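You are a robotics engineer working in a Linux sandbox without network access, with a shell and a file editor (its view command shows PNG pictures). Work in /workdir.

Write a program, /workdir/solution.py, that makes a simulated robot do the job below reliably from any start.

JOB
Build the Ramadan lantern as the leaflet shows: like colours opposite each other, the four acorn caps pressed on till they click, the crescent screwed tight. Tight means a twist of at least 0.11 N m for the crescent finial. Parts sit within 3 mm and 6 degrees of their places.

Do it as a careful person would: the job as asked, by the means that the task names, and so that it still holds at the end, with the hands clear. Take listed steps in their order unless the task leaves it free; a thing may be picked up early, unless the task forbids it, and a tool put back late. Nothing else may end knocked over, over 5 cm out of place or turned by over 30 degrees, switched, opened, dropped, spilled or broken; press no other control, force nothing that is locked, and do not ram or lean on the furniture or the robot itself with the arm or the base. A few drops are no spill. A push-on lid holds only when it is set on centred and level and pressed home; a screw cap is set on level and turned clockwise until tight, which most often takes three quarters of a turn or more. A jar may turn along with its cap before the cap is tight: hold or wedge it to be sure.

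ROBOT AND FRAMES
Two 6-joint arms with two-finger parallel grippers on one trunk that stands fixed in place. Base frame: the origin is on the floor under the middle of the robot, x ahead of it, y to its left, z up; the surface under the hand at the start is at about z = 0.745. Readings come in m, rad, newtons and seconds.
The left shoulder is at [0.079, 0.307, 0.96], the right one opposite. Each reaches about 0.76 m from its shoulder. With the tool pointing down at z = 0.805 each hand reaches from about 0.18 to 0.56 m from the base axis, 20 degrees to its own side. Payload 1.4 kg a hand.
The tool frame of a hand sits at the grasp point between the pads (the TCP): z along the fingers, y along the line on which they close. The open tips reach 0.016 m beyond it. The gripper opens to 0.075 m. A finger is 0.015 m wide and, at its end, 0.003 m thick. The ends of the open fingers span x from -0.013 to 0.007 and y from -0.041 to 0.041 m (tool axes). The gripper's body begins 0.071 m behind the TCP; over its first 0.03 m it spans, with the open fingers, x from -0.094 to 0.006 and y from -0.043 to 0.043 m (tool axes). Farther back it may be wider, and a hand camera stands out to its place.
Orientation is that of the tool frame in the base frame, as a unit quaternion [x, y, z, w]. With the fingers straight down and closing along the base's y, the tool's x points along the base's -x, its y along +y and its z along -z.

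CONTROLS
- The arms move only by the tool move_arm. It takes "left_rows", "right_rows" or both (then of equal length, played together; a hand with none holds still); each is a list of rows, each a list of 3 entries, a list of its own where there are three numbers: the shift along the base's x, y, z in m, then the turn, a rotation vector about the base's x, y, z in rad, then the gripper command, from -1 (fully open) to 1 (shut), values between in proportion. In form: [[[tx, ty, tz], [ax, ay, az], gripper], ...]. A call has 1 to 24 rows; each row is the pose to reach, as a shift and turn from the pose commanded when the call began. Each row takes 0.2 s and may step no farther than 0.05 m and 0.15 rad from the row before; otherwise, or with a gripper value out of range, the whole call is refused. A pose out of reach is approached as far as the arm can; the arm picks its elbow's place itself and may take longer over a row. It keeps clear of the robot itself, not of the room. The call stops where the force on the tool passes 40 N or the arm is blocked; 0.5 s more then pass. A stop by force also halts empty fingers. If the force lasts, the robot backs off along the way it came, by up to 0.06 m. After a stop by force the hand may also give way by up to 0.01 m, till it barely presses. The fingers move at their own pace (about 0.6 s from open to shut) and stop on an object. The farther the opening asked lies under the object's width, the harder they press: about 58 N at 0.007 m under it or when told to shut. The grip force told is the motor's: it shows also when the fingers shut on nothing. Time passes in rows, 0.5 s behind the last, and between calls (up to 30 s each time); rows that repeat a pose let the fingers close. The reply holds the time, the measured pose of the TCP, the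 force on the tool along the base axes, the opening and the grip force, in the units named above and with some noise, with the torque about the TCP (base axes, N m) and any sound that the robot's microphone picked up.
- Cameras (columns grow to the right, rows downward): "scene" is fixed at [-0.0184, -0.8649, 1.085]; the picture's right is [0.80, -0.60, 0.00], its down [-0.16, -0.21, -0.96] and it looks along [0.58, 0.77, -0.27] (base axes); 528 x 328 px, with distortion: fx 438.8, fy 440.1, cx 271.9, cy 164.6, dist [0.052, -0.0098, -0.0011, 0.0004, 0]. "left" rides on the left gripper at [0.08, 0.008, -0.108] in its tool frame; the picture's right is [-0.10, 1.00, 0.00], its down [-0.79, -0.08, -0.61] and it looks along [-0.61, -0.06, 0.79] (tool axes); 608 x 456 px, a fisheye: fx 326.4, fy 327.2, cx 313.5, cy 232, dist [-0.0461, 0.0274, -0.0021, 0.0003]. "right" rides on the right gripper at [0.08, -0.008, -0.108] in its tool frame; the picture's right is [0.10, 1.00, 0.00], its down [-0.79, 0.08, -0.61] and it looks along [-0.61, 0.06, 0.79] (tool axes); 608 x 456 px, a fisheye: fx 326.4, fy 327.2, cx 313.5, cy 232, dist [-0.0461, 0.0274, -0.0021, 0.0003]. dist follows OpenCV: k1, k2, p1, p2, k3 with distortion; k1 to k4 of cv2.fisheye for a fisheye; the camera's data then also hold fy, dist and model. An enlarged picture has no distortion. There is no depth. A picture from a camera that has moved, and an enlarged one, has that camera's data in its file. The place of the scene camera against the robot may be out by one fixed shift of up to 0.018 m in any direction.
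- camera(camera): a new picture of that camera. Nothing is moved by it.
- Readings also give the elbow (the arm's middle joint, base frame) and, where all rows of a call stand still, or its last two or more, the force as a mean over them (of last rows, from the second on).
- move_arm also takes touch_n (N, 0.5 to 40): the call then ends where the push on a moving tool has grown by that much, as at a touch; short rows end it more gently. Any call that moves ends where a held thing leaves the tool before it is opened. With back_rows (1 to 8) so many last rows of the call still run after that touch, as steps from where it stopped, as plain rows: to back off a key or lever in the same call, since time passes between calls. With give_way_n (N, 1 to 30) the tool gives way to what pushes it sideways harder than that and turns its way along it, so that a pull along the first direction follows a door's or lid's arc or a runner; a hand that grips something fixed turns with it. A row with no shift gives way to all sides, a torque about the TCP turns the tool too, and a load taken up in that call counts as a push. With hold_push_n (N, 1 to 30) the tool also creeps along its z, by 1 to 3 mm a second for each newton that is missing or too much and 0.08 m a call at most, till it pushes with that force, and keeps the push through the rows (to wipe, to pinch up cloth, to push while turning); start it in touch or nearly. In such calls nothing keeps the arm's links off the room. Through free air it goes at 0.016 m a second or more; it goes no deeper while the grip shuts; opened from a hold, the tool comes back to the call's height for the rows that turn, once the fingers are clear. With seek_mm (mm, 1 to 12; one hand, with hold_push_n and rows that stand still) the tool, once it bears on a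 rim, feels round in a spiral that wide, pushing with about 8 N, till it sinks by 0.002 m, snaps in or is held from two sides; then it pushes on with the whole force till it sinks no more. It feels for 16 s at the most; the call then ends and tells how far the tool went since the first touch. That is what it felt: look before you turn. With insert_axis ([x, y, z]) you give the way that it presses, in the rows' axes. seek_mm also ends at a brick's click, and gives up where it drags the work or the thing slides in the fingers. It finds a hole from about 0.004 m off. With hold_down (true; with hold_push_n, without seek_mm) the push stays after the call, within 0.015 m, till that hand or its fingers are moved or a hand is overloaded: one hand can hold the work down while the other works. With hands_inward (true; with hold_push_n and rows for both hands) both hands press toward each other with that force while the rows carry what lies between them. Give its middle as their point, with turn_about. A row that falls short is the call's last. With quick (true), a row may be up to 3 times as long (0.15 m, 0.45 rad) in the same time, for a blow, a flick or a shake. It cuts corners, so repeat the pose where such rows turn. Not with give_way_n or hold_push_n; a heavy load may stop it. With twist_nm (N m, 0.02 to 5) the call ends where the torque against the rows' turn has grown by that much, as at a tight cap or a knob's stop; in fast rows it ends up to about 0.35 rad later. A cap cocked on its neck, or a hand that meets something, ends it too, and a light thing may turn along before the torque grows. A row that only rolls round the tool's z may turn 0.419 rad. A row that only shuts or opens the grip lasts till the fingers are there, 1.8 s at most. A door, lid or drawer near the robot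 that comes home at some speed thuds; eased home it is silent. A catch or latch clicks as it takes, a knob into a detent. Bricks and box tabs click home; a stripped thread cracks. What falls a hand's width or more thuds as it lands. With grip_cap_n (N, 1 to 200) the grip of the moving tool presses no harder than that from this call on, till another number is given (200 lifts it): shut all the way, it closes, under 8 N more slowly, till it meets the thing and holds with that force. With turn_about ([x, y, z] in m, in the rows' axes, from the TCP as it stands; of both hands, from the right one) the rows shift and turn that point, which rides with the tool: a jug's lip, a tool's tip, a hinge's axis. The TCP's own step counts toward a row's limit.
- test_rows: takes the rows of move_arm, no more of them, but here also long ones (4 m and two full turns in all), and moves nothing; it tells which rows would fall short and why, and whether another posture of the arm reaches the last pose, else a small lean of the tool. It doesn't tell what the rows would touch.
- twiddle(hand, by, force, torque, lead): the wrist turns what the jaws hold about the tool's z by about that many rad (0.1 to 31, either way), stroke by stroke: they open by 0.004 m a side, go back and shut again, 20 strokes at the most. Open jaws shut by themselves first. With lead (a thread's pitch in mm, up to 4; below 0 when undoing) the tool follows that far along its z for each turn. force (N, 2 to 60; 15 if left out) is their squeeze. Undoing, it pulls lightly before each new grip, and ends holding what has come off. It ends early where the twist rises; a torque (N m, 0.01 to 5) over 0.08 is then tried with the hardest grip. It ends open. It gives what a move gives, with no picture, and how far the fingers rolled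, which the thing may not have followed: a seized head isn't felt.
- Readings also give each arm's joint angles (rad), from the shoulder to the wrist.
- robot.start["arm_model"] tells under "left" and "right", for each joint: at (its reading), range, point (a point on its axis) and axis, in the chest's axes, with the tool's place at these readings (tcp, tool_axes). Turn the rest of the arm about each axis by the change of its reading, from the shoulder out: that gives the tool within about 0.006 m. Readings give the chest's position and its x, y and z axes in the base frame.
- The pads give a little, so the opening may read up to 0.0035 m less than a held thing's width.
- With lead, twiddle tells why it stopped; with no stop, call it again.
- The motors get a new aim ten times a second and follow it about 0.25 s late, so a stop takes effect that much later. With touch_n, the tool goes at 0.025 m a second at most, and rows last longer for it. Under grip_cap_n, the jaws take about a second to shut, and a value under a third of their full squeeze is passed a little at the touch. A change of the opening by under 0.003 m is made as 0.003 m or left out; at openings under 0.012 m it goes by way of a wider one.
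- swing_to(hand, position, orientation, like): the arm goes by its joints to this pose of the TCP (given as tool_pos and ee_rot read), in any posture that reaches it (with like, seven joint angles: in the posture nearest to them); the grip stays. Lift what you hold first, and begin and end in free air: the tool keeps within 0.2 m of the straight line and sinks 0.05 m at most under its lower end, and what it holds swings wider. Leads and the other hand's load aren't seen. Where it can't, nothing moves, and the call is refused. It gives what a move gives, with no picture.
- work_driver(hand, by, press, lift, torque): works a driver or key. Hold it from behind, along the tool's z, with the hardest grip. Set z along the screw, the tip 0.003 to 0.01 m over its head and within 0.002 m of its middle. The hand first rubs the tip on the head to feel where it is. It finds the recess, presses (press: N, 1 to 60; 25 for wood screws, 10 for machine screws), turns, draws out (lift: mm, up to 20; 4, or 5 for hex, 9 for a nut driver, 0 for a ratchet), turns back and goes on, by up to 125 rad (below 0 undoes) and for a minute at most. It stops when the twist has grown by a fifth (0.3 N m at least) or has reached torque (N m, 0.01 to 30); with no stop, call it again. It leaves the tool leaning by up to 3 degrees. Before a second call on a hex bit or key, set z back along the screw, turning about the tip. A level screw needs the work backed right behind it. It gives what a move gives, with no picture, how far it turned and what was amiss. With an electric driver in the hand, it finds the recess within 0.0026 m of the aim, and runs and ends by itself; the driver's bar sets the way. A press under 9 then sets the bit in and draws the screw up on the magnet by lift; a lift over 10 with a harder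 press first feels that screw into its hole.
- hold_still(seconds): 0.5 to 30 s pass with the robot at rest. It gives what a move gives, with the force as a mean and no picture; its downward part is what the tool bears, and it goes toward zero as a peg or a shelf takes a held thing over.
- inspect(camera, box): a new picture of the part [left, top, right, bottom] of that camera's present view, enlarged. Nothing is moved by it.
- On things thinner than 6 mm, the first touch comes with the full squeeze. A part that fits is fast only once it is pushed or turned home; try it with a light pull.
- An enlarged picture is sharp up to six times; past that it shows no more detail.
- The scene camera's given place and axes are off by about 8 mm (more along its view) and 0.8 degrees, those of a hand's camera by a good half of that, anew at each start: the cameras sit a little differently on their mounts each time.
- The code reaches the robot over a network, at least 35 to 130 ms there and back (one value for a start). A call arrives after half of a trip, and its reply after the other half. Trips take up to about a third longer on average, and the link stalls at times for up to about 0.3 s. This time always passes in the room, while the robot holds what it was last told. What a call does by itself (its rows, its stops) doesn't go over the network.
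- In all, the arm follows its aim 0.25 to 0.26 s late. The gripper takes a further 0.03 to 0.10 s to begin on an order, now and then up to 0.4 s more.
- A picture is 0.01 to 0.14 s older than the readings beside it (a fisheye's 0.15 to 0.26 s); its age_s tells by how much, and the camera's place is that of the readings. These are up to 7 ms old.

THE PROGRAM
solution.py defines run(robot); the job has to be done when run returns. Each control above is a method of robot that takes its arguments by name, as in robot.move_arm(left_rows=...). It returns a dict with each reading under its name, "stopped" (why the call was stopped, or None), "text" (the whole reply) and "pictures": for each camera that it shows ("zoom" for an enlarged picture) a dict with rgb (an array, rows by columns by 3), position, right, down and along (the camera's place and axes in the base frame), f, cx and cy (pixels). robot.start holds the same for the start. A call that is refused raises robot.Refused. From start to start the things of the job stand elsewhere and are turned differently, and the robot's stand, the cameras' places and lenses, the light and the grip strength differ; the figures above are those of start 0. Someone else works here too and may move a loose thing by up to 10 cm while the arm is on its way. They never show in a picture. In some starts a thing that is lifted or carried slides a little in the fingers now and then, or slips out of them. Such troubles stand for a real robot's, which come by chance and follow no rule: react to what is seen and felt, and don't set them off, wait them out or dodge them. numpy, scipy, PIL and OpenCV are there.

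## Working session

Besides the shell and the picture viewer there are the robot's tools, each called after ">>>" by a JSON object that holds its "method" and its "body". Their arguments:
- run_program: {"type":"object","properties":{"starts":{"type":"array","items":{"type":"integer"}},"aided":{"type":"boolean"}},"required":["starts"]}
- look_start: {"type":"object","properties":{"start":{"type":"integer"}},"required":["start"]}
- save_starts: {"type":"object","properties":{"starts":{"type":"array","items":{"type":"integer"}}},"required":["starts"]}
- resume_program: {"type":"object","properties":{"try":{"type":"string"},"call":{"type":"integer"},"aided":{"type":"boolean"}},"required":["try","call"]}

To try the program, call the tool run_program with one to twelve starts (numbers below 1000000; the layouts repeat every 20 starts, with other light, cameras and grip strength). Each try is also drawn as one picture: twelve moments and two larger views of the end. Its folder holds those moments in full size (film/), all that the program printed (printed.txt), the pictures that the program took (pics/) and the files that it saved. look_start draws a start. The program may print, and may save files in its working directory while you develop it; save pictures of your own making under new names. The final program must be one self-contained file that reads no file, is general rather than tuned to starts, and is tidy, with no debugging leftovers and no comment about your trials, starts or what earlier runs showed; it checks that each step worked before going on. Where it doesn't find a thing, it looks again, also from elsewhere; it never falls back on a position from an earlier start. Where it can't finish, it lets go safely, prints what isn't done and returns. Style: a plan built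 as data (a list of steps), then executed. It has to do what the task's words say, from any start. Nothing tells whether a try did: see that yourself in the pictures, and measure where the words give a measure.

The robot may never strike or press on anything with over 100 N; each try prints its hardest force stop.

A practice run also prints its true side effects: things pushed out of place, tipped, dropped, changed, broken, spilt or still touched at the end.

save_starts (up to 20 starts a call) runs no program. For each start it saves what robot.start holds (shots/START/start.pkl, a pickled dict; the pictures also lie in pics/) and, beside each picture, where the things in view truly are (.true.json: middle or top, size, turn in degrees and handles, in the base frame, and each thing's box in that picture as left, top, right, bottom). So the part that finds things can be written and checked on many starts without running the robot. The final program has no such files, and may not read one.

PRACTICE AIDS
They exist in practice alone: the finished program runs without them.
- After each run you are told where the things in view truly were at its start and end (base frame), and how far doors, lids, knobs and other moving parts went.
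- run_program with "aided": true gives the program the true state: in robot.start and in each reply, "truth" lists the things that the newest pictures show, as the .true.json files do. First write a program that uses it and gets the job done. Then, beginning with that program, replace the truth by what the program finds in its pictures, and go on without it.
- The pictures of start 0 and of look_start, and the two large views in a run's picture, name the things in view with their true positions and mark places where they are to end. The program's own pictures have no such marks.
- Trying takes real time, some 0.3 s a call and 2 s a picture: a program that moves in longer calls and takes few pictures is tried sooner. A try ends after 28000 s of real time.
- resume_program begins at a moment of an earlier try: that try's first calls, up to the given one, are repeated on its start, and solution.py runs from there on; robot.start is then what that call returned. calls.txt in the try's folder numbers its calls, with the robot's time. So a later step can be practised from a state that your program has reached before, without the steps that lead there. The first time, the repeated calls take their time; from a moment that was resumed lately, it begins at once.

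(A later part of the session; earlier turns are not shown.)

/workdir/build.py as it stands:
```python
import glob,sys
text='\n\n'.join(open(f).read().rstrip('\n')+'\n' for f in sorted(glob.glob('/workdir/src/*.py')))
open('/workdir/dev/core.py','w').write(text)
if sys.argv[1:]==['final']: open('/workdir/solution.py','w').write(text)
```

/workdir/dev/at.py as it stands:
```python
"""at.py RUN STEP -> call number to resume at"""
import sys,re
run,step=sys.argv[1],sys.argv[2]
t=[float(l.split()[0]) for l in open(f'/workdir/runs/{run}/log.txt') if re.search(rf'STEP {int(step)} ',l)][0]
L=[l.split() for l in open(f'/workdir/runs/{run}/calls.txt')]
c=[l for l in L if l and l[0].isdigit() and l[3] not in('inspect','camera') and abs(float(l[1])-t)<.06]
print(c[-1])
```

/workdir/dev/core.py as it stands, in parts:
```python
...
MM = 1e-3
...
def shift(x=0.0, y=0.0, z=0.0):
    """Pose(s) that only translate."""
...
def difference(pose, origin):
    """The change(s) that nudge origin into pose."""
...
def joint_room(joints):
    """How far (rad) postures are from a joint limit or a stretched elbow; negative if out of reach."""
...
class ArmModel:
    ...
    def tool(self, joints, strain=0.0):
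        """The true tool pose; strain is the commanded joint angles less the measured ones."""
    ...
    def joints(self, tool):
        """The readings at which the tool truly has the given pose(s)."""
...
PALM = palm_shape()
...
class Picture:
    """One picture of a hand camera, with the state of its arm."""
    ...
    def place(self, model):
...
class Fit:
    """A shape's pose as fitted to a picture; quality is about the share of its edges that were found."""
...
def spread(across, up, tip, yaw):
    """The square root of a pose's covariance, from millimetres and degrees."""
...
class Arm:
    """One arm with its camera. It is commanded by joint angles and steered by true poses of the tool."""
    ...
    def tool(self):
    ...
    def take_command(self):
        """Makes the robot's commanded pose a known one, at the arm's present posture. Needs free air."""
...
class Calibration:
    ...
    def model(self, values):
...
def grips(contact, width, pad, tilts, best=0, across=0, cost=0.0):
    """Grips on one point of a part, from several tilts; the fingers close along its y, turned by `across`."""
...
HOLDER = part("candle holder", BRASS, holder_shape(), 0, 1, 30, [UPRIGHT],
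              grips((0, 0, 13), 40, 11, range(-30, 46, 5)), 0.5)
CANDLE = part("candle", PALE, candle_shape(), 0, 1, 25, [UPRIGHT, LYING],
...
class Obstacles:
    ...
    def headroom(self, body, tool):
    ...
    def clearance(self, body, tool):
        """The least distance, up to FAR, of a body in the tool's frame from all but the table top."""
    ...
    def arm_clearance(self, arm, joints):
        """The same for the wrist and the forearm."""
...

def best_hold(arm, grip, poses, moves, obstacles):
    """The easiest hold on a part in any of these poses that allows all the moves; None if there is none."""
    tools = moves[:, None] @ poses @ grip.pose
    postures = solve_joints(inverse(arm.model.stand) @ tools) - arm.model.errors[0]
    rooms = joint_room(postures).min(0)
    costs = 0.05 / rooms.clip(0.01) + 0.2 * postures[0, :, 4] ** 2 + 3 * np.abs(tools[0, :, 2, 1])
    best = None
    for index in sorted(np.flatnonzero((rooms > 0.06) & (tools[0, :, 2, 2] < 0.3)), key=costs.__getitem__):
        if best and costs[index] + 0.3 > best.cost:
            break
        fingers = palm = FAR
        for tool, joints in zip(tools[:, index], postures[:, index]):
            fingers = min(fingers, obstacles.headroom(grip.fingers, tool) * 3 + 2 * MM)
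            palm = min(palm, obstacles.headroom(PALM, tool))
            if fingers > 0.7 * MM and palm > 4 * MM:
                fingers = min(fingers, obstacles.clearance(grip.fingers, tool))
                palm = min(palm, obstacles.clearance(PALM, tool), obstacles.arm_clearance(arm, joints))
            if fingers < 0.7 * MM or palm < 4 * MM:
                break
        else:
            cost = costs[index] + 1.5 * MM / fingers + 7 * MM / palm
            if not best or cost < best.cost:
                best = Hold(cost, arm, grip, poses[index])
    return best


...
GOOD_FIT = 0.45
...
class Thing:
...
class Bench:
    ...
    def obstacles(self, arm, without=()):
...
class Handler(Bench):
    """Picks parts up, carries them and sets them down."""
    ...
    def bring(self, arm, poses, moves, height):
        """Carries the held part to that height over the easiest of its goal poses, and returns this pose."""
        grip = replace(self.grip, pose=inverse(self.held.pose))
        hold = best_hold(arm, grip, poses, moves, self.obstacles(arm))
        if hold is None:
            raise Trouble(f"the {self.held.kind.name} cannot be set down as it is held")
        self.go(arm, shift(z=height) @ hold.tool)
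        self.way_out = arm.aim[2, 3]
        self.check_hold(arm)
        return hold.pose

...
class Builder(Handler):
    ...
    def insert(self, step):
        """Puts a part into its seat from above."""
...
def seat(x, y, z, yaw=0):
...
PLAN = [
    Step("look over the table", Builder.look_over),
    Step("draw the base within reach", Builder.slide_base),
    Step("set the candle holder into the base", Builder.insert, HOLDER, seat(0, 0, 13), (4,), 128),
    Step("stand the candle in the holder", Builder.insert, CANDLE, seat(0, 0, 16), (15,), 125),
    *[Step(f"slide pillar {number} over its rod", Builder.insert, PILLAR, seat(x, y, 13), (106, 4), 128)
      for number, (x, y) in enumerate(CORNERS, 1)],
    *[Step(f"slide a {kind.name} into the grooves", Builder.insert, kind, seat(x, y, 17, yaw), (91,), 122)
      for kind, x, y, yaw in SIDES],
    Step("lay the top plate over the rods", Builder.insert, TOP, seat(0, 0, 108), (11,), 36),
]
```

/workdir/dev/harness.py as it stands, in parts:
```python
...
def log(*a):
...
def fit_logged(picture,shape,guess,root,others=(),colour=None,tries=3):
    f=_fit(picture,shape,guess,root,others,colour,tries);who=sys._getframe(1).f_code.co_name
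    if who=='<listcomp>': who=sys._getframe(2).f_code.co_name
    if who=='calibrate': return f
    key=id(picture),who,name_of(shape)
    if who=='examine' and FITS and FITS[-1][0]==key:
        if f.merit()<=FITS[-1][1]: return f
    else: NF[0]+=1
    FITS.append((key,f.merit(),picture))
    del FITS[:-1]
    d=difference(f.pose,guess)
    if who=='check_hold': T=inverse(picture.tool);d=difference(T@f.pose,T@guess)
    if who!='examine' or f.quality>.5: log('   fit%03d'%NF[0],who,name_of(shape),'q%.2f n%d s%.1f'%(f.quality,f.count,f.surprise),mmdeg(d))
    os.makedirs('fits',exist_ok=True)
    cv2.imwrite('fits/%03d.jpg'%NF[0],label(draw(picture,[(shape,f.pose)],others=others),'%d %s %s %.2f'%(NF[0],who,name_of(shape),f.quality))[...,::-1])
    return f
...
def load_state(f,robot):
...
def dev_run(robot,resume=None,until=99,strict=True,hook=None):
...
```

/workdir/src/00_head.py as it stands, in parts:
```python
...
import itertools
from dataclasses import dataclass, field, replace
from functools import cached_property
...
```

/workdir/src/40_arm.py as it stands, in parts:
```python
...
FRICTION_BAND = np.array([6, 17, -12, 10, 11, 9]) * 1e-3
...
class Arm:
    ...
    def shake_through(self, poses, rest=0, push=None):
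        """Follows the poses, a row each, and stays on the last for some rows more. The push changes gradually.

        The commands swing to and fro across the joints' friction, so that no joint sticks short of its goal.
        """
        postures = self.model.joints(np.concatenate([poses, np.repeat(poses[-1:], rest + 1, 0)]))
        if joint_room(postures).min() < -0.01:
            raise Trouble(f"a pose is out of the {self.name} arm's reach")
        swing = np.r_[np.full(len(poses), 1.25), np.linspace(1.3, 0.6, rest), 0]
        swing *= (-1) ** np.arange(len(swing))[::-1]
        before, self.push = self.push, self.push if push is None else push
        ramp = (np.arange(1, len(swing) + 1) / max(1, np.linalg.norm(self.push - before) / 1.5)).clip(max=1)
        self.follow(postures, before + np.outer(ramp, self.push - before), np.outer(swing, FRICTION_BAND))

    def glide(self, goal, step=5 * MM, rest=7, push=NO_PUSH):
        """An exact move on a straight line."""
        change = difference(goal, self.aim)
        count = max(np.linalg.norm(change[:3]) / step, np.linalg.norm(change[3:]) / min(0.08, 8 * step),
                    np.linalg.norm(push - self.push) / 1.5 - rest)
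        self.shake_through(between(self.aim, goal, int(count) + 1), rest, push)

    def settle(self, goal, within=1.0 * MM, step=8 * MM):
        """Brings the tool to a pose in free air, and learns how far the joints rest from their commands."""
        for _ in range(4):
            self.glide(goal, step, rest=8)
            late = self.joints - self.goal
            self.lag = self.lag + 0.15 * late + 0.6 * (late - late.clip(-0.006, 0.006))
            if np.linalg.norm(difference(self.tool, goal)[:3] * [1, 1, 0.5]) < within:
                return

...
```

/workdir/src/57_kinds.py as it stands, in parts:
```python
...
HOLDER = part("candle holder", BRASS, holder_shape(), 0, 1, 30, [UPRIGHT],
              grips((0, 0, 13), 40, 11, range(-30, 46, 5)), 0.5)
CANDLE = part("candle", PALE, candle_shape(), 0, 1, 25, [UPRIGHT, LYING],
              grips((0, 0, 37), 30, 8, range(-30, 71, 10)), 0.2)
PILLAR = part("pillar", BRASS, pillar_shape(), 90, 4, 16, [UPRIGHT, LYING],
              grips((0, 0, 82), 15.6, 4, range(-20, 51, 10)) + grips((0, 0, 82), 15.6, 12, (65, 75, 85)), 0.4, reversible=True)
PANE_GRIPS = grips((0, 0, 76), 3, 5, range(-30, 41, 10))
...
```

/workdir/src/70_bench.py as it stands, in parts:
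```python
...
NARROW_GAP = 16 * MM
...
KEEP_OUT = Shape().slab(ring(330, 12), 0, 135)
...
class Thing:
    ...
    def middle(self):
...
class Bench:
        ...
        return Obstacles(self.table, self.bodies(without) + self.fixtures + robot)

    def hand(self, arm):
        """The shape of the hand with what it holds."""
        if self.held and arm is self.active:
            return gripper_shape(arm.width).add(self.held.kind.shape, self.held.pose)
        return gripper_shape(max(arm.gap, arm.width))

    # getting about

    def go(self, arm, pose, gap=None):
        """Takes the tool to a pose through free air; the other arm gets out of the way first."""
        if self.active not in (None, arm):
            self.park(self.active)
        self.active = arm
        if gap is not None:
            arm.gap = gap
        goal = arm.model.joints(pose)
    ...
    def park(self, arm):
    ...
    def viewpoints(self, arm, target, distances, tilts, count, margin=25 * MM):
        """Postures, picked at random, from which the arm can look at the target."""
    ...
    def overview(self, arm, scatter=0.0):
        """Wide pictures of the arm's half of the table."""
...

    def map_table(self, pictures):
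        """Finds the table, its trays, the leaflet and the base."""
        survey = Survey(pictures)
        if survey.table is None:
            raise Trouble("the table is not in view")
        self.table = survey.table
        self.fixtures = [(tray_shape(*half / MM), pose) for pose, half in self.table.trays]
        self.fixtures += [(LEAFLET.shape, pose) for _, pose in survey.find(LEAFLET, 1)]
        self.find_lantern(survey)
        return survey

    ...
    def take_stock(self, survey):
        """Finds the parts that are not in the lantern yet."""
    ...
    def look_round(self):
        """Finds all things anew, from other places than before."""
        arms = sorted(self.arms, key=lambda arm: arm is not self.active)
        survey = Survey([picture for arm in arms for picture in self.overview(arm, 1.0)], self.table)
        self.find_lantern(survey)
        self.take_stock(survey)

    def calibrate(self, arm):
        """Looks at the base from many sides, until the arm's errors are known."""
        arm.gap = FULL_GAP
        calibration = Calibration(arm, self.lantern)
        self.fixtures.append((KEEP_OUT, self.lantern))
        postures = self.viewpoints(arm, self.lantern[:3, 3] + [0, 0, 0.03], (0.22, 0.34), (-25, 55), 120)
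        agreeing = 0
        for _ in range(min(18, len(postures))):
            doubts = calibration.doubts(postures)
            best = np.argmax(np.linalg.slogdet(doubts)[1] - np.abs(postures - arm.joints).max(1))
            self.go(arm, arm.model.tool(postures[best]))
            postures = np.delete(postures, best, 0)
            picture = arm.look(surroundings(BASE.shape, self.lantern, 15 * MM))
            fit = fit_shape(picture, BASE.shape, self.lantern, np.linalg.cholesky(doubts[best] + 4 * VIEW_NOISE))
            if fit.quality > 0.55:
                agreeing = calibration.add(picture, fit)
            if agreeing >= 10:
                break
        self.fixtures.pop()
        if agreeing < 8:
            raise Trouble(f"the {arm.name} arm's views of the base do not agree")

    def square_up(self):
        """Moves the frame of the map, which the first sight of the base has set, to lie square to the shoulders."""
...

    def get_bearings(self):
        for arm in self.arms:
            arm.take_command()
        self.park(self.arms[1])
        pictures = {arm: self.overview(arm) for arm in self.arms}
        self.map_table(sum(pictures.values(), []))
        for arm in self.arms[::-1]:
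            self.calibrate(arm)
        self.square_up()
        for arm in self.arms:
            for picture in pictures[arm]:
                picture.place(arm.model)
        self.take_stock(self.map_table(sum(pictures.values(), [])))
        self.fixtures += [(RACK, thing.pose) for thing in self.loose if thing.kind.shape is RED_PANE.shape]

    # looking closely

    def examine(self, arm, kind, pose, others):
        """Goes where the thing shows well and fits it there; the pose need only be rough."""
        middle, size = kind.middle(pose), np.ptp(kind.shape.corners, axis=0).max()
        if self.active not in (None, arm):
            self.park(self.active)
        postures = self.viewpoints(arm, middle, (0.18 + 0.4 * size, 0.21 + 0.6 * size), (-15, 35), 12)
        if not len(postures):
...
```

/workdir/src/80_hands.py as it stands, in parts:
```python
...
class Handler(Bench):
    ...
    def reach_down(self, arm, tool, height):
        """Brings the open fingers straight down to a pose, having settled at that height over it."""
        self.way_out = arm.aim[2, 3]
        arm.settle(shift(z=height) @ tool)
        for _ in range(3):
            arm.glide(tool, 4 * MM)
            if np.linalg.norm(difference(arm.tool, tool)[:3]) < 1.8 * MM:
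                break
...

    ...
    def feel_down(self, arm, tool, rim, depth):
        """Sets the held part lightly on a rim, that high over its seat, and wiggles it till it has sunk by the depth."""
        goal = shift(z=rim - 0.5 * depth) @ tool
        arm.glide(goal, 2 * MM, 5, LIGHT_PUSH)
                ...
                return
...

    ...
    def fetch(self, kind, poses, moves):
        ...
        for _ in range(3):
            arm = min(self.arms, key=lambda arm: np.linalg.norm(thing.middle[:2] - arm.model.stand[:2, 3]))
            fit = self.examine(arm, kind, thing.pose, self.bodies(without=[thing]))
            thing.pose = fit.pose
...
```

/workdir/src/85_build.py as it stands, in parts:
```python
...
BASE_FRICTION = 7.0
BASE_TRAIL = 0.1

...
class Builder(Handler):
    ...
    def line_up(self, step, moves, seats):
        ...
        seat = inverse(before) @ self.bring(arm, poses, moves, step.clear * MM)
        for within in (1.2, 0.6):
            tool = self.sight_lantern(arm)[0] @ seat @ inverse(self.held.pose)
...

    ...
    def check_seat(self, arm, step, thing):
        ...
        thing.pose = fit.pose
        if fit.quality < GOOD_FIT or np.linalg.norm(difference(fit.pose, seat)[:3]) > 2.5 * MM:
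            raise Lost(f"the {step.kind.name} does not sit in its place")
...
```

```bash
cd /workdir; cut -c1-420 runs/019_start11/log.txt | sed 's/  */ /g; s/, /,/g' | grep -v settle
```

```text
 0.0 STEP 0 look over the table
 107.7 stock [0.5 0.124] [('plate',554,-74),('dome',601,-253),('pane',553,405),('pane',437,487),('pane',433,401),('pane',557,493),('pillar',591,311),('pillar',525,309),('pillar',463,307),('pillar',399,305),('holder',395,-43),('candle',459,-103),('crescent',497,-214),('cap',483,-243),('cap',439,-305),('cap',425,-185),('cap',395,-181)]
 107.7 STEP 1 draw the base within reach
 107.7 > drag left [0.5 0.124] 112 -> [0.353 0.091] 150
 126.0 fit001 sight_lantern base q0.71 n992 s1.4 [1.2,-1.8,0.3,-0.3,-0.2,-0.2]
 137.6 reach_down n24 off [0.3,-1.2,1.4,-0.1,-0.2,-0.2] z 78.4 F [1.2,-0.5,0.8] w 18.0 
 140.0 reach_down n9 off [-0.5,-0.7,0.0,-0.2,0.3,-0.3] z 77.1 F [0.4,-0.1,0.0] w 18.0 
 141.1 set_gap n2 off [-0.8,1.1,-0.3,-0.1,0.5,-0.1] z 76.8 F [-2.2,0.7,0.7] w 4.5 
 142.9 drag n6 off [-2.4,-1.5,0.2,-0.3,0.5,-0.4] z 77.3 F [7.2,1.1,0.8] w 4.5 
 150.4 drag n32 off [6.6,5.2,-0.3,1.3,-1.1,-0.9] z 76.8 F [10.2,2.0,0.2] w 4.8 
 152.1 relax n5 off [3.6,1.8,0.3,0.3,-0.6,-0.1] z 77.0 F [-1.3,3.6,-0.2] w 4.8 
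 153.1 set_gap n1 off [3.3,1.2,0.1,0.0,-0.5,-0.1] z 76.8 F [0.1,0.5,0.1] w 23.7 
 156.5 withdraw n14 off [-1.8,0.6,-1.3,0.1,0.0,-0.1] z 155.6 F [-0.6,2.1,-2.3] w 23.7 
 158.5 fit002 examine base q0.69 n957 s3.1 [3.5,-13.5,-0.4,0.0,0.0,-16.5]
 158.5 fit002 examine base q0.69 n957 s3.0 [3.5,-13.5,-0.4,0.0,-0.0,13.5]
 158.5 STEP 2 set the candle holder into the base
 169.7 fit003 examine holder q0.86 n160 s0.7 [-1.5,0.6,-0.8,0.7,-0.3,0.0]
 169.7 > pick candle holder right at [ 0.393 -0.042 0.758] tilt 26 head 54 cost 0.69
 173.2 fit004 pick holder q0.83 n159 s0.9 [0.2,-0.5,0.7,-0.4,0.1,0.2]
 182.2 reach_down n12 off [2.8,1.0,1.8,0.3,-0.4,0.0] z 29.6 F [1.4,0.7,0.9] w 53.1 
 184.6 reach_down n9 off [0.7,0.5,-0.1,0.0,-0.2,0.1] z 27.7 F [0.7,0.3,-0.1] w 53.1 
 186.2 set_gap n2 off [1.1,-0.0,-0.1,0.1,-0.2,0.1] z 27.7 F [1.2,2.1,0.3] w 39.0 
 188.6 withdraw n9 off [-1.6,-1.5,-4.9,-0.3,0.5,0.2] z 66.2 F [-1.6,-1.4,-1.3] w 39.0 
 188.6 fit005 check_hold holder q0.77 n155 s0.8 [0.4,0.3,-0.3,0.1,0.1,-0.1]
 188.6 fit006 check_hold holder q0.77 n155 s0.5 [0.4,0.3,-0.3,0.1,0.1,-0.1]
 191.4 fit007 check_hold holder q0.80 n155 s0.1 [0.1,-0.0,-0.0,-0.0,0.0,0.0]
 191.4 fit008 check_hold holder q0.80 n155 s0.0 [0.1,-0.0,-0.0,-0.0,0.0,0.0]
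 191.4 fit009 sight_lantern base q0.70 n821 s1.9 [-2.3,3.4,0.0,0.3,0.1,0.0]
 207.9 fit010 check_hold holder q0.65 n155 s0.1 [-0.0,-0.0,0.0,0.1,-0.1,-0.0]
 207.9 fit011 check_hold holder q0.65 n155 s0.1 [0.0,-0.0,0.0,0.1,-0.1,-0.0]
 207.9 fit012 sight_lantern base q0.71 n814 s1.0 [0.8,-1.0,0.1,0.3,-0.0,-0.1]
 221.6 feel_down n9 off [1.9,-1.8,-0.8,-0.0,-0.1,-0.3] z 37.8 F [-1.7,-1.6,0.2] w 39.0 
 226.4 feel_down n21 off [-0.5,0.3,-3.1,-0.1,-0.1,0.1] z 35.5 F [-0.7,-0.5,-1.2] w 39.0 
 227.9 release n5 off [-0.1,-0.2,-0.4,-0.2,0.0,0.0] z 35.1 F [-4.1,-3.4,-0.9] w 39.0 
 228.9 set_gap n1 off [0.0,-0.0,-0.2,-0.1,-0.0,-0.0] z 35.3 F [-0.8,0.2,-0.5] w 52.8 
 233.7 withdraw n21 off [1.0,-0.7,-1.9,-0.1,0.0,0.2] z 161.9 F [-2.1,-3.4,-1.0] w 52.8 
 233.7 fit013 sight_lantern base q0.72 n848 s1.2 [1.3,-0.2,-0.3,0.3,0.1,-0.0]
 233.7 fit014 check_seat holder q0.75 n121 s1.3 [-0.7,-0.3,-1.4,-0.0,-0.1,-0.0]
 233.7 STEP 3 stand the candle in the holder
 237.1 fit015 examine candle q0.80 n129 s1.7 [-2.3,2.7,-3.5,0.9,-0.4,-0.2]
 237.1 > pick candle right at [ 0.456 -0.101 0.778] tilt 21 head 65 cost 0.57
 239.2 fit016 pick candle q0.78 n129 s0.8 [-0.4,0.7,0.5,0.1,0.1,0.3]
 253.3 reach_down n12 off [1.6,0.3,3.4,0.2,-0.6,0.0] z 49.8 F [1.8,0.2,0.9] w 42.9 
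 255.7 reach_down n9 off [-1.1,1.4,0.7,0.1,0.0,0.0] z 47.1 F [-5.6,-2.2,0.3] w 42.9 
 258.1 reach_down n9 off [1.2,-1.0,0.3,0.0,-0.1,-0.2] z 46.7 F [-0.3,-0.3,-0.1] w 42.9 
 259.3 set_gap n2 off [1.4,-1.0,0.3,0.0,-0.1,-0.2] z 46.7 F [1.3,0.1,0.2] w 28.8 
 261.6 withdraw n9 off [0.5,-1.6,-3.3,0.1,0.2,0.3] z 86.6 F [-0.8,-0.2,-1.0] w 28.8 
 261.6 fit017 check_hold candle q0.68 n104 s0.9 [0.4,0.3,0.5,-0.1,-0.5,0.1]
 261.6 fit018 check_hold candle q0.68 n104 s0.4 [0.5,0.3,0.5,-0.1,-0.6,0.0]
 264.4 fit019 check_hold candle q0.64 n102 s0.3 [0.0,0.0,0.1,-0.1,0.3,0.0]
 264.4 fit020 check_hold candle q0.64 n102 s0.1 [0.0,0.0,0.2,-0.1,0.3,0.0]
 264.4 fit021 sight_lantern lantern q0.63 n908 s1.2 [-0.8,-0.0,-0.9,0.3,0.1,0.1]
 277.9 fit022 check_hold candle q0.60 n104 s0.1 [0.1,-0.1,-0.1,0.0,0.2,-0.0]
 277.9 fit023 check_hold candle q0.61 n104 s0.1 [0.1,-0.1,-0.1,-0.0,0.2,-0.0]
 277.9 fit024 sight_lantern lantern q0.69 n1010 s0.9 [-0.1,-0.2,-0.1,0.3,0.0,-0.0]
 291.4 feel_down n9 off [-2.8,-0.8,-2.3,-0.4,0.3,0.1] z 71.8 F [-0.7,-2.1,-1.0] w 28.8 
 292.8 insert n4 off [0.9,-1.0,3.5,0.2,-0.2,-0.0] z 66.6 F [-4.0,-5.1,0.6] w 28.8 
 294.8 feel_down n7 off [-0.8,-0.3,-3.8,-0.2,0.2,0.3] z 59.8 F [-0.3,-0.2,-1.0] w 28.8 
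 296.4 release n5 off [0.6,-0.1,-0.3,0.1,-0.1,-0.1] z 59.4 F [-0.3,0.2,-0.6] w 28.8 
 297.3 set_gap n1 off [0.4,0.1,-0.2,0.1,-0.0,-0.2] z 59.5 F [0.0,0.1,0.9] w 42.9 
 302.3 withdraw n21 off [-0.7,0.9,2.9,0.5,-0.2,0.4] z 189.0 F [-3.8,-5.5,-2.6] w 42.9 
 302.3 fit025 sight_lantern lantern q0.64 n930 s1.4 [-0.4,0.9,-1.0,0.3,0.1,0.0]
 302.3 fit026 check_seat candle q0.80 n92 s2.9 [-0.5,-1.7,-2.3,0.6,-0.2,-0.0]
 302.3 TROUBLE the candle does not sit in its place
```

```bash
cd /workdir; cut -c1-420 runs/019_start0/log.txt | sed 's/  */ /g; s/, /,/g' | tail -n +121 | grep -v settle; ls -l --time-style=full-iso runs/019_start0/state0[05].pkl runs/019_start0/calls.pkl | cut -c30-; rm -f /tmp/m.png; python3 dev/mont.py 4 0.55 runs/019_start0/fits/{010,012,024,026,034,036,038,049}.jpg
```

```text
 369.5 fit040 pick pillar q0.79 n512 s1.2 [-0.2,-0.1,1.2,-0.0,-0.2,-0.5]
 383.9 reach_down n12 off [1.0,-2.0,3.5,-0.3,-0.4,-0.2] z 93.7 F [2.3,-1.3,0.5] w 28.5 
 386.3 reach_down n9 off [0.8,-1.2,1.9,-0.1,-0.2,0.0] z 92.1 F [0.1,0.3,1.2] w 28.5 
 388.7 reach_down n9 off [-0.5,-1.5,0.3,-0.1,-0.0,-0.4] z 90.5 F [-3.3,1.9,0.3] w 28.5 
 390.0 set_gap n2 off [-0.2,-1.1,0.4,-0.1,-0.0,-0.3] z 90.5 F [-2.2,0.7,0.5] w 15.6 
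 392.4 withdraw n9 off [-2.7,1.8,-6.2,0.3,0.9,0.2] z 126.7 F [1.1,-0.1,-2.2] w 15.6 
 392.4 fit041 check_hold pillar q0.79 n509 s1.1 [-1.0,0.3,0.5,-0.2,-0.0,0.3]
 392.4 fit042 check_hold pillar q0.79 n509 s0.4 [-1.0,0.4,0.6,-0.3,0.1,0.2]
 396.4 fit043 check_hold pillar q0.79 n486 s1.0 [-0.1,0.0,0.6,-0.1,0.5,0.0]
 396.4 fit044 check_hold pillar q0.79 n485 s0.4 [-0.1,0.0,0.7,-0.1,0.6,0.0]
 396.4 fit045 sight_lantern lantern q0.69 n410 s0.6 [0.3,0.1,-0.6,-0.0,0.1,0.1]
 408.1 fit046 check_hold pillar q0.80 n484 s0.4 [0.0,-0.1,0.1,-0.0,0.2,-0.1]
 408.1 fit047 check_hold pillar q0.80 n484 s0.1 [0.0,-0.1,0.2,-0.0,0.2,-0.1]
 408.1 fit048 sight_lantern lantern q0.63 n432 s3.8 [0.6,-0.4,-2.2,-0.8,-0.7,0.5]
 421.6 feel_down n9 off [-2.0,-1.3,-2.1,0.3,0.3,-0.3] z 199.0 F [0.0,1.2,-0.4] w 15.6 
 426.8 insert n23 off [-0.1,-2.7,3.1,-0.4,-0.3,-0.1] z 106.1 F [1.8,-3.6,-0.3] w 15.6 
 429.0 feel_down n8 off [1.3,-1.4,1.0,-0.5,-0.2,-0.1] z 100.8 F [1.1,-2.3,-1.4] w 15.6 
 433.8 feel_down n21 off [-0.4,-2.7,-2.2,-0.2,-0.4,-0.4] z 97.6 F [1.3,-2.2,-0.7] w 15.6 
 435.4 release n5 off [1.4,1.1,-0.4,-0.1,0.1,0.2] z 97.2 F [-0.1,0.8,-1.4] w 15.6 
 436.2 set_gap n1 off [1.4,1.1,-0.4,-0.0,0.0,0.2] z 97.2 F [0.0,0.6,-0.9] w 28.5 
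 441.0 withdraw n21 off [1.5,-0.7,-0.0,-0.2,-0.5,0.2] z 226.3 F [-2.5,2.2,-2.5] w 28.5 
 441.0 fit049 sight_lantern lantern q0.76 n229 s0.6 [-0.4,-0.2,-0.4,-0.1,0.1,-0.6]
 441.0 fit050 check_seat pillar q0.85 n450 s1.4 [-0.2,-0.1,-2.5,0.4,0.1,0.3]
 441.0 TROUBLE the pillar does not sit in its place
406 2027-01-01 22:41:04.910480628 +0000 runs/019_start0/calls.pkl
205 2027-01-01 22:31:21.463816064 +0000 runs/019_start0/state00.pkl
878 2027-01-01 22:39:08.442938334 +0000 runs/019_start0/state05.pkl
```

View /tmp/m.png

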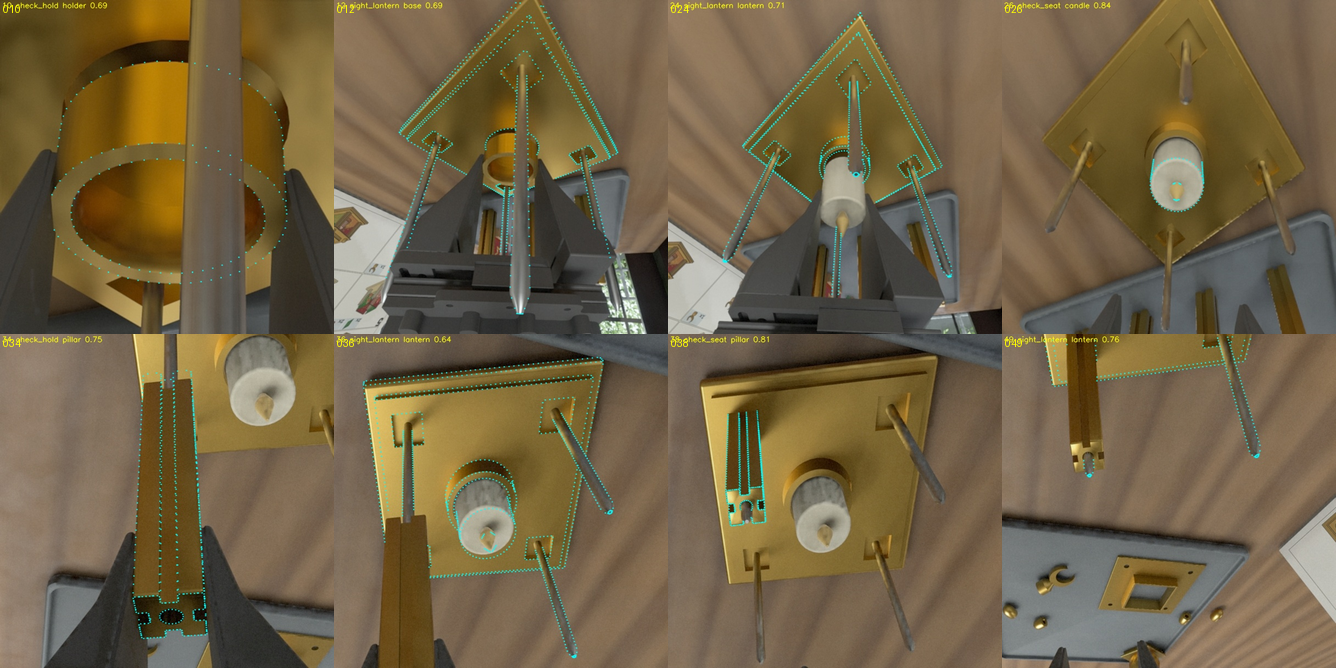

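```bash
cd /workdir; cat > dev/ed.py <<'E'
def sub(f,a,b,n=1):
    f='/workdir/'+f;s=open(f).read(); assert a in s,(f,a); open(f,'w').write(s.replace(a,b,n))
def span(f,a,b,new):
    f='/workdir/'+f;s=open(f).read(); i=s.index(a); j=s.index(b,i) if b else len(s); open(f,'w').write(s[:i]+new+s[j:])
E
PYTHONPATH=dev python3 - <<'E'
from ed import *
f='src/40_arm.py'
sub(f,'''        swing *= (-1) ** np.arange(len(swing))[::-1]
''','''        swing = np.outer(swing * (-1) ** np.arange(len(swing))[::-1], FRICTION_BAND)
        swing += 0.5 * np.abs(FRICTION_BAND) * np.tanh(np.diff(postures, axis=0, prepend=[self.goal]) / 0.003)
''')
sub(f,'np.outer(swing, FRICTION_BAND))\n\n    def glide','swing)\n\n    def glide')
sub(f,'for _ in range(4):\n            self.glide(goal, step, rest=8)','for _ in range(3):\n            self.glide(goal, step, rest=8)')
f='src/57_kinds.py'
sub(f,'46, 5)), 0.5)','46, 5)), 0.7)');sub(f,'71, 10)), 0.2)','71, 10)), 0.35)');sub(f,'85)), 0.4,','85)), 1.4,')
f='src/80_hands.py'
sub(f,'arm.settle(shift(z=height) @ tool)','arm.settle(shift(z=height) @ tool, 1.8 * MM)')
sub(f,'goal = shift(z=rim - 0.5 * depth) @ tool','goal = shift(z=rim - depth) @ tool')
f='src/85_build.py'
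sub(f,'BASE_TRAIL = 0.1','BASE_TRAIL = 0.08')
sub(f,'for within in (1.2, 0.6):','for within in (2.5, 0.9):')
sub(f,'''if fit.quality < GOOD_FIT or np.linalg.norm(difference(fit.pose, seat)[:3]) > 2.5 * MM:''','''off = difference(fit.pose, seat)
        if fit.quality < GOOD_FIT or np.linalg.norm(off[:2]) > 3 * MM or off[2] > 2.5 * MM:''')
f='src/90_plan.py'
sub(f,'seat(0, 0, 13), (4,)','seat(0, 0, 11.5), (5.5,)');sub(f,'seat(0, 0, 16), (15,)','seat(0, 0, 14.5), (15,)');sub(f,'seat(x, y, 13), (106, 4)','seat(x, y, 11.5), (107.5, 5.5)')
sub(f,'seat(x, y, 17, yaw), (91,)','seat(x, y, 17, yaw), (89.5,)');sub(f,'seat(0, 0, 108), (11,)','seat(0, 0, 106.5), (12.5,)')
f='dev/harness.py'
sub(f,"    if who!='examine' or f.quality>.5:","    if who=='check_hold' and root[0,:3]@root[0,:3]+root[1,:3]@root[1,:3]+root[2,:3]@root[2,:3]>2e-5 and f.surprise<1: return f\n    if who!='examine' or f.quality>.5:")
E
python3 build.py; sed -i 's/until=6/until=13/' solution.py
```

```text
(no output)
```

>>> {"method": "run_program", "body": {"starts": [0,11,14]}}

```text
start 0: the program ran to its end; ended at 175 s after 97 calls; force stops 0; side effects: fanous cup is still touched; picture: runs/020_start0/film.png
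truly, at the start (base frame, m): brass lantern base middle [0.446, -0.078, 0.805], turned -113.0 degrees; grooved pillar middle [0.349, 0.107, 0.797], turned -90.0 degrees; grooved pillar middle [0.413, 0.107, 0.797], turned -90.0 degrees; grooved pillar middle [0.477, 0.107, 0.797], turned -90.0 degrees; grooved pillar middle [0.541, 0.107, 0.797], turned -90.0 degrees; red glass pane middle [0.385, 0.307, 0.794], turned -90.0 degrees; green glass pane middle [0.385, 0.202, 0.794], turned -90.0 degrees; green glass pane middle [0.505, 0.307, 0.794], turned -90.0 degrees; red glass pane middle [0.505, 0.202, 0.794], turned -90.0 degrees; candle holder middle [0.436, -0.394, 0.759], turned 167.0 degrees; battery candle middle [0.374, -0.35, 0.781], turned 69.0 degrees; lantern top plate middle [0.487, -0.303, 0.758], turned -90.0 degrees; lantern dome middle [0.541, -0.486, 0.786], turned -128.0 degrees; acorn cap middle [0.313, -0.367, 0.757], turned 33.0 degrees; acorn cap middle [0.354, -0.397, 0.757], turned 136.0 degrees; acorn cap middle [0.611, -0.35, 0.752], turned 13.0 degrees
truly, at the end (base frame, m): brass lantern base middle [0.367, -0.037, 0.805], turned -160.0 degrees; grooved pillar middle [0.349, 0.107, 0.797], turned -90.0 degrees; grooved pillar middle [0.413, 0.107, 0.797], turned -90.0 degrees; grooved pillar middle [0.477, 0.107, 0.797], turned -90.0 degrees; grooved pillar middle [0.541, 0.107, 0.797], turned -90.0 degrees; red glass pane middle [0.385, 0.307, 0.794], turned -90.0 degrees; green glass pane middle [0.385, 0.202, 0.794], turned -90.0 degrees; green glass pane middle [0.505, 0.307, 0.794], turned -90.0 degrees; red glass pane middle [0.505, 0.202, 0.794], turned -90.0 degrees; candle holder middle [0.435, -0.395, 0.801], turned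 168.0 degrees; battery candle middle [0.374, -0.35, 0.781], turned 69.0 degrees; lantern top plate middle [0.487, -0.303, 0.758], turned -90.0 degrees; lantern dome middle [0.541, -0.486, 0.786], turned -128.0 degrees; acorn cap middle [0.313, -0.367, 0.757], turned 33.0 degrees; acorn cap middle [0.354, -0.397, 0.757], turned 136.0 degrees; acorn cap middle [0.611, -0.35, 0.752], turned 13.0 degrees
step 2 set the candle holder into the base : the candle holder cannot be set down as it is held

start 11: the program ran to its end; ended at 175 s after 97 calls; force stops 0; side effects: fanous cup is still touched; picture: runs/020_start11/film.png
truly, at the start (base frame, m): brass lantern base middle [0.503, 0.124, 0.805], turned -68.0 degrees; grooved pillar middle [0.4, 0.305, 0.797], turned -88.0 degrees; grooved pillar middle [0.464, 0.307, 0.797], turned -88.0 degrees; grooved pillar middle [0.528, 0.308, 0.797], turned -88.0 degrees; grooved pillar middle [0.592, 0.31, 0.797], turned -88.0 degrees; red glass pane middle [0.43, 0.506, 0.794], turned -88.0 degrees; green glass pane middle [0.433, 0.401, 0.794], turned -88.0 degrees; green glass pane middle [0.55, 0.509, 0.794], turned -88.0 degrees; red glass pane middle [0.553, 0.404, 0.794], turned -88.0 degrees; candle holder middle [0.397, -0.045, 0.759], turned 26.0 degrees; battery candle middle [0.46, -0.101, 0.781], turned 15.0 degrees; lantern top plate middle [0.559, -0.075, 0.758], turned -4.0 degrees; lantern dome middle [0.603, -0.251, 0.786], turned 30.0 degrees; acorn cap middle [0.445, -0.303, 0.757], turned 20.0 degrees; acorn cap middle [0.489, -0.24, 0.757], turned 117.0 degrees; acorn cap middle [0.398, -0.18, 0.757], turned -11.0 degrees
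truly, at the end (base frame, m): brass lantern base middle [0.358, 0.076, 0.805], turned -52.0 degrees; grooved pillar middle [0.4, 0.305, 0.797], turned -88.0 degrees; grooved pillar middle [0.464, 0.307, 0.797], turned -88.0 degrees; grooved pillar middle [0.528, 0.308, 0.797], turned -88.0 degrees; grooved pillar middle [0.592, 0.31, 0.797], turned -88.0 degrees; red glass pane middle [0.43, 0.506, 0.794], turned -88.0 degrees; green glass pane middle [0.433, 0.401, 0.794], turned -88.0 degrees; green glass pane middle [0.55, 0.509, 0.794], turned -88.0 degrees; red glass pane middle [0.553, 0.404, 0.794], turned -88.0 degrees; candle holder middle [0.396, -0.045, 0.8], turned 26.0 degrees; battery candle middle [0.46, -0.101, 0.781], turned 15.0 degrees; lantern top plate middle [0.559, -0.075, 0.758], turned -4.0 degrees; lantern dome middle [0.603, -0.251, 0.786], turned 30.0 degrees; acorn cap middle [0.445, -0.303, 0.757], turned 20.0 degrees; acorn cap middle [0.489, -0.24, 0.757], turned 117.0 degrees; acorn cap middle [0.398, -0.18, 0.757], turned -11.0 degrees
step 2 set the candle holder into the base : the candle holder cannot be set down as it is held

start 14: the program ran to its end; ended at 175 s after 92 calls; force stops 0; side effects: fanous cup is still touched; picture: runs/020_start14/film.png
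truly, at the start (base frame, m): brass lantern base middle [0.424, 0.096, 0.805], turned -91.0 degrees; grooved pillar middle [0.299, 0.257, 0.797], turned -90.0 degrees; grooved pillar middle [0.363, 0.257, 0.797], turned -90.0 degrees; grooved pillar middle [0.427, 0.257, 0.797], turned -90.0 degrees; grooved pillar middle [0.491, 0.257, 0.797], turned -90.0 degrees; red glass pane middle [0.335, 0.457, 0.794], turned -90.0 degrees; green glass pane middle [0.335, 0.352, 0.794], turned -90.0 degrees; green glass pane middle [0.455, 0.457, 0.794], turned -90.0 degrees; red glass pane middle [0.455, 0.352, 0.794], turned -90.0 degrees; candle holder middle [0.342, -0.119, 0.759], turned 35.0 degrees; battery candle middle [0.337, -0.184, 0.781], turned -53.0 degrees; lantern top plate middle [0.45, -0.114, 0.758], turned 178.0 degrees; lantern dome middle [0.46, -0.248, 0.786], turned -88.0 degrees; acorn cap middle [0.399, -0.234, 0.757], turned 44.0 degrees; acorn cap middle [0.414, -0.309, 0.757], turned -107.0 degrees; acorn cap middle [0.561, -0.329, 0.752], turned 1.0 degrees
truly, at the end (base frame, m): brass lantern base middle [0.373, 0.043, 0.805], turned -86.0 degrees; grooved pillar middle [0.299, 0.257, 0.797], turned -90.0 degrees; grooved pillar middle [0.363, 0.257, 0.797], turned -90.0 degrees; grooved pillar middle [0.427, 0.257, 0.797], turned -90.0 degrees; grooved pillar middle [0.491, 0.257, 0.797], turned -90.0 degrees; red glass pane middle [0.335, 0.457, 0.794], turned -90.0 degrees; green glass pane middle [0.335, 0.352, 0.794], turned -90.0 degrees; green glass pane middle [0.455, 0.457, 0.794], turned -90.0 degrees; red glass pane middle [0.455, 0.352, 0.794], turned -90.0 degrees; candle holder middle [0.341, -0.119, 0.802], turned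 35.0 degrees; battery candle middle [0.337, -0.184, 0.781], turned -53.0 degrees; lantern top plate middle [0.45, -0.114, 0.758], turned 178.0 degrees; lantern dome middle [0.46, -0.248, 0.786], turned -88.0 degrees; acorn cap middle [0.399, -0.234, 0.757], turned 12.0 degrees; acorn cap middle [0.414, -0.309, 0.757], turned -26.0 degrees; acorn cap middle [0.561, -0.329, 0.752], turned 1.0 degrees
step 2 set the candle holder into the base : the candle holder cannot be set down as it is held
```

```bash
cd /workdir; PYTHONPATH=dev python3 - <<'E'
from ed import *
f='src/60_room.py'
sub(f,'def best_hold(arm, grip, poses, moves, obstacles):','def best_hold(arm, grip, poses, moves, obstacles, slack=0.0):')
sub(f,'rooms = joint_room(postures).min(0)','rooms = joint_room(postures).min(0) + 15 * slack')
sub(f,'obstacles.headroom(grip.fingers, tool) * 3 + 2 * MM)','obstacles.headroom(grip.fingers, tool) * 3 + 2 * MM + slack)')
sub(f,'fingers = min(fingers, obstacles.clearance(grip.fingers, tool))','fingers = min(fingers, obstacles.clearance(grip.fingers, tool) + slack)')
sub(f,'palm = min(palm, obstacles.clearance(PALM, tool), obstacles.arm_clearance(arm, joints))','palm = min(palm, obstacles.clearance(PALM, tool) + slack, obstacles.arm_clearance(arm, joints) + slack)')
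sub('src/80_hands.py','hold = best_hold(arm, grip, poses, moves, self.obstacles(arm))','hold = best_hold(arm, grip, poses, moves, self.obstacles(arm), 3 * MM)')
sub('src/57_kinds.py','grips((0, 0, 13), 40, 11, range(-30, 46, 5))','grips((0, 0, 14.5), 40, 11.5, range(-30, 46, 5))')
E
python3 build.py
cat > dev/res.py <<'E'
"""res.py RUN STEP [UNTIL] [loose] -> writes solution.py that resumes, prints call no."""
import sys,subprocess
run,step=sys.argv[1],int(sys.argv[2]);until=int(sys.argv[3]) if len(sys.argv)>3 else 99
subprocess.run(['python3','/workdir/build.py'])
open('/workdir/solution.py','w').write(f"import sys; sys.path.insert(0,'/workdir/dev')\nfrom harness import *\ndef run(robot): dev_run(robot,resume='{run}/state{step:02d}.pkl',until={until},strict={len(sys.argv)<5})\n")
subprocess.run(['python3','/workdir/dev/at.py',run,str(step)])
E
cat > dev/fresh.py <<'E'
"""fresh.py UNTIL [loose]"""
import sys,subprocess
subprocess.run(['python3','/workdir/build.py'])
open('/workdir/solution.py','w').write(f"import sys; sys.path.insert(0,'/workdir/dev')\nfrom harness import *\ndef run(robot): dev_run(robot,until={sys.argv[1]},strict={len(sys.argv)<3})\n")
E
cat > dev/lg <<'E'
#!/bin/bash
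# lg RUN [grep -v pattern] : compact log
cut -c1-400 /workdir/runs/$1/log.txt | sed 's/  */ /g; s/, /,/g; s/\.0\([],]\)/\1/g; s/ F \[[^]]*\]//' | grep -Ev "${2:-settle|set_gap|withdraw}"
E
chmod +x dev/lg
cat > dev/dry.py <<'E'
"""dry.py RUN... : runs the plan from state01 on an ideal robot with ideal sight (planning logic only)"""
import sys; sys.path.insert(0,'/workdir/dev')
import harness
from harness import *
import core,os
os.makedirs('/tmp/dry',exist_ok=True);os.chdir('/tmp/dry')
B=[None]
def play(s,commands,**o):
    b=B[0];s.command=commands[-1];s.joints=s.goal.copy();s.heard+=' click';NOW[0]+=.2*len(commands)+.6
    if s.push[2]<-.5 and s.push[2]>-3: s.joints=s.model.joints(shift(z=-.0015)@s.aim)
    s.width=s.gap if s.gap>0 else s.held_width
    if o.get('twist_nm'): return 'twist'
Arm.play=play
Arm.take_command=lambda s:None
def look(s,points=None): return Picture(s.lens,s.model,s.joints,s.command-s.joints,s.width)
Arm.look=look
rng=np.random.default_rng(0)
def fit(picture,shape,guess,root,others=(),colour=None,tries=3):
    who=sys._getframe(1).f_code.co_name;q=.8
    if who=='examine' and np.abs(guess-sys._getframe(1).f_locals['pose']).max()>1e-6: q=.3
    return Fit(guess,q,spread(.3,.3,.2,.2)**2,100)
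core.fit_shape=fit
_shut=Handler.shut
def shut(s,arm,grip,kind): arm.held_width=grip.width;_shut(s,arm,grip,kind)
Handler.shut=shut
V=len(sys.argv)==2
def lg(*a):
    if V and str(a[0]).startswith(' >'): print(*a)
harness.log=lg
for run in sys.argv[1:]:
    b=load_state(f'/workdir/runs/{run}/state01.pkl',None);B[0]=b;out=[];t00=time.time();NOW[0]=0
    for i,step in list(enumerate(PLAN))[1:]:
        t0=time.time()
        try: step.action(b,step)
        except Trouble as e:
            out.append(f'{i}:{e}');b.held=None;b.way_out=None
            if step.seat is not None and step.action.__name__!='press':
                b.built.append(Thing(step.kind,step.seat))
                for t in b.loose:
                    if t.kind is step.kind: b.loose.remove(t);break
        if V: print(i,step.text,'%.1fs'%(time.time()-t0),'%.0f'%NOW[0])
    print(run,b.lantern[:2,3],'cpu %.0f sim %.0f'%(time.time()-t00,NOW[0]),out,flush=True)
E
export OMP_NUM_THREADS=1; python3 dev/dry.py 020_start11;python3 dev/dry.py 020_start0 020_start14
```

```text
 > drag left [0.499 0.12 ] 111 -> [0.341 0.09 ] 153
1 draw the base within reach 1.0s 35
 > pick candle holder right at [ 0.393 -0.047  0.759] tilt 20 head 45 cost 0.54
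2 set the candle holder into the base 2.2s 76
 > pick candle right at [ 0.455 -0.107  0.781] tilt 20 head 15 cost 0.55
3 stand the candle in the holder 1.0s 115
 > pick pillar left at [0.401 0.303 0.797] tilt 0 head 57 cost 0.56
4 slide pillar 1 over its rod 0.6s 160
 > pick pillar left at [0.465 0.305 0.797] tilt 0 head 69 cost 0.58
5 slide pillar 2 over its rod 0.6s 199
 > pick pillar left at [0.525 0.303 0.797] tilt 20 head 34 cost 0.60
6 slide pillar 3 over its rod 0.5s 239
 > pick pillar left at [0.591 0.305 0.797] tilt 30 head 34 cost 0.65
7 slide pillar 4 over its rod 0.4s 280
 > pick red pane left at [0.441 0.485 0.794] tilt 20 head 55 cost 0.53
8 slide a red pane into the grooves 0.7s 295
9 slide a red pane into the grooves 0.0s 295
 > pick green pane left at [0.437 0.401 0.794] tilt 10 head 90 cost 0.54
10 slide a green pane into the grooves 0.3s 337
 > pick green pane left at [0.559 0.507 0.794] tilt 40 head 85 cost 0.82
11 slide a green pane into the grooves 0.3s 383
 > pick top plate right at [ 0.55  -0.08   0.758] tilt -10 head -99 cost 1.60
12 lay the top plate over the rods 0.4s 427
020_start11 [0.341 0.09 ] cpu 8 sim 427 ['8:there is no free way for the left hand', '9:no red pane is in view']
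020_start0 [ 0.339 -0.023] cpu 8 sim 476 []
020_start14 [0.361 0.031] cpu 8 sim 483 []
```

```bash
cd /workdir; PYTHONPATH=dev python3 - <<'E'
from ed import *
f='src/70_bench.py'
sub(f,'''    def map_table(self, pictures):''','''    def tray_views(self, arm):
        """Wide pictures of the trays on the arm's side, from places far apart."""
        pictures = []
        for pose, _ in self.table.trays:
            if arm is self.nearest_arm(pose[:3, 3]):
                with self.keeping_high(pose):
                    tools = arm.model.tool(self.viewpoints(arm, pose[:3, 3], (0.27, 0.33), (-20, 30), 60))
                    eyes = (tools @ arm.model.mount)[:, :3, 3]
                    gaps = np.linalg.norm(eyes - eyes[:1], axis=1)
                    for _ in range(min(4, len(tools))):
                        best = gaps.argmax()
                        gaps = np.minimum(gaps if pictures else np.inf, np.linalg.norm(eyes - eyes[best], axis=1))
                        self.go(arm, tools[best], NARROW_GAP)
                        pictures.append(arm.look())
        return pictures

    def map_table(self, pictures):''')
sub(f,'''    # getting about
''','''    def nearest_arm(self, point):
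        return min(self.arms, key=lambda arm: np.linalg.norm(point[:2] - arm.model.stand[:2, 3]))

    @contextmanager
    def keeping_high(self, pose):
        """Keeps the hands above whatever may stand around a place."""
        self.fixtures.append((KEEP_OUT, pose))
        try:
            yield
        finally:
            self.fixtures.pop()

    # getting about
''')
sub(f,'''        self.fixtures.append((KEEP_OUT, self.lantern))
        postures''','''        postures''')
sub(f,'''        self.fixtures.pop()
        if agreeing''','''        if agreeing''')
span(f,'    def get_bearings','    # looking closely','''    def get_bearings(self):
        for arm in self.arms:
            arm.take_command()
        self.park(self.arms[1])
        pictures = {arm: self.overview(arm) for arm in self.arms}
        self.map_table(sum(pictures.values(), []))
        for arm in self.arms[::-1]:
            pictures[arm] += self.tray_views(arm)
            with self.keeping_high(self.lantern):
                self.calibrate(arm)
        self.square_up()
        for arm in self.arms:
            for picture in pictures[arm]:
                picture.place(arm.model)
        self.take_stock(self.map_table(sum(pictures.values(), [])))
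        self.fixtures += [(RACK, thing.pose) for thing in self.loose if thing.kind.shape is RED_PANE.shape]

''')
sub(f,'for picture in self.overview(arm, 1.0)]','for picture in self.overview(arm, 1.0) + self.tray_views(arm)]')
sub('src/00_head.py','from dataclasses','from contextlib import contextmanager\nfrom dataclasses')
sub('src/80_hands.py','arm = min(self.arms, key=lambda arm: np.linalg.norm(thing.middle[:2] - arm.model.stand[:2, 3]))\n            fit = self.examine(arm, kind','fit = self.examine(self.nearest_arm(thing.middle), kind')
E
python3 dev/fresh.py 13
```

```text
(no output)
```

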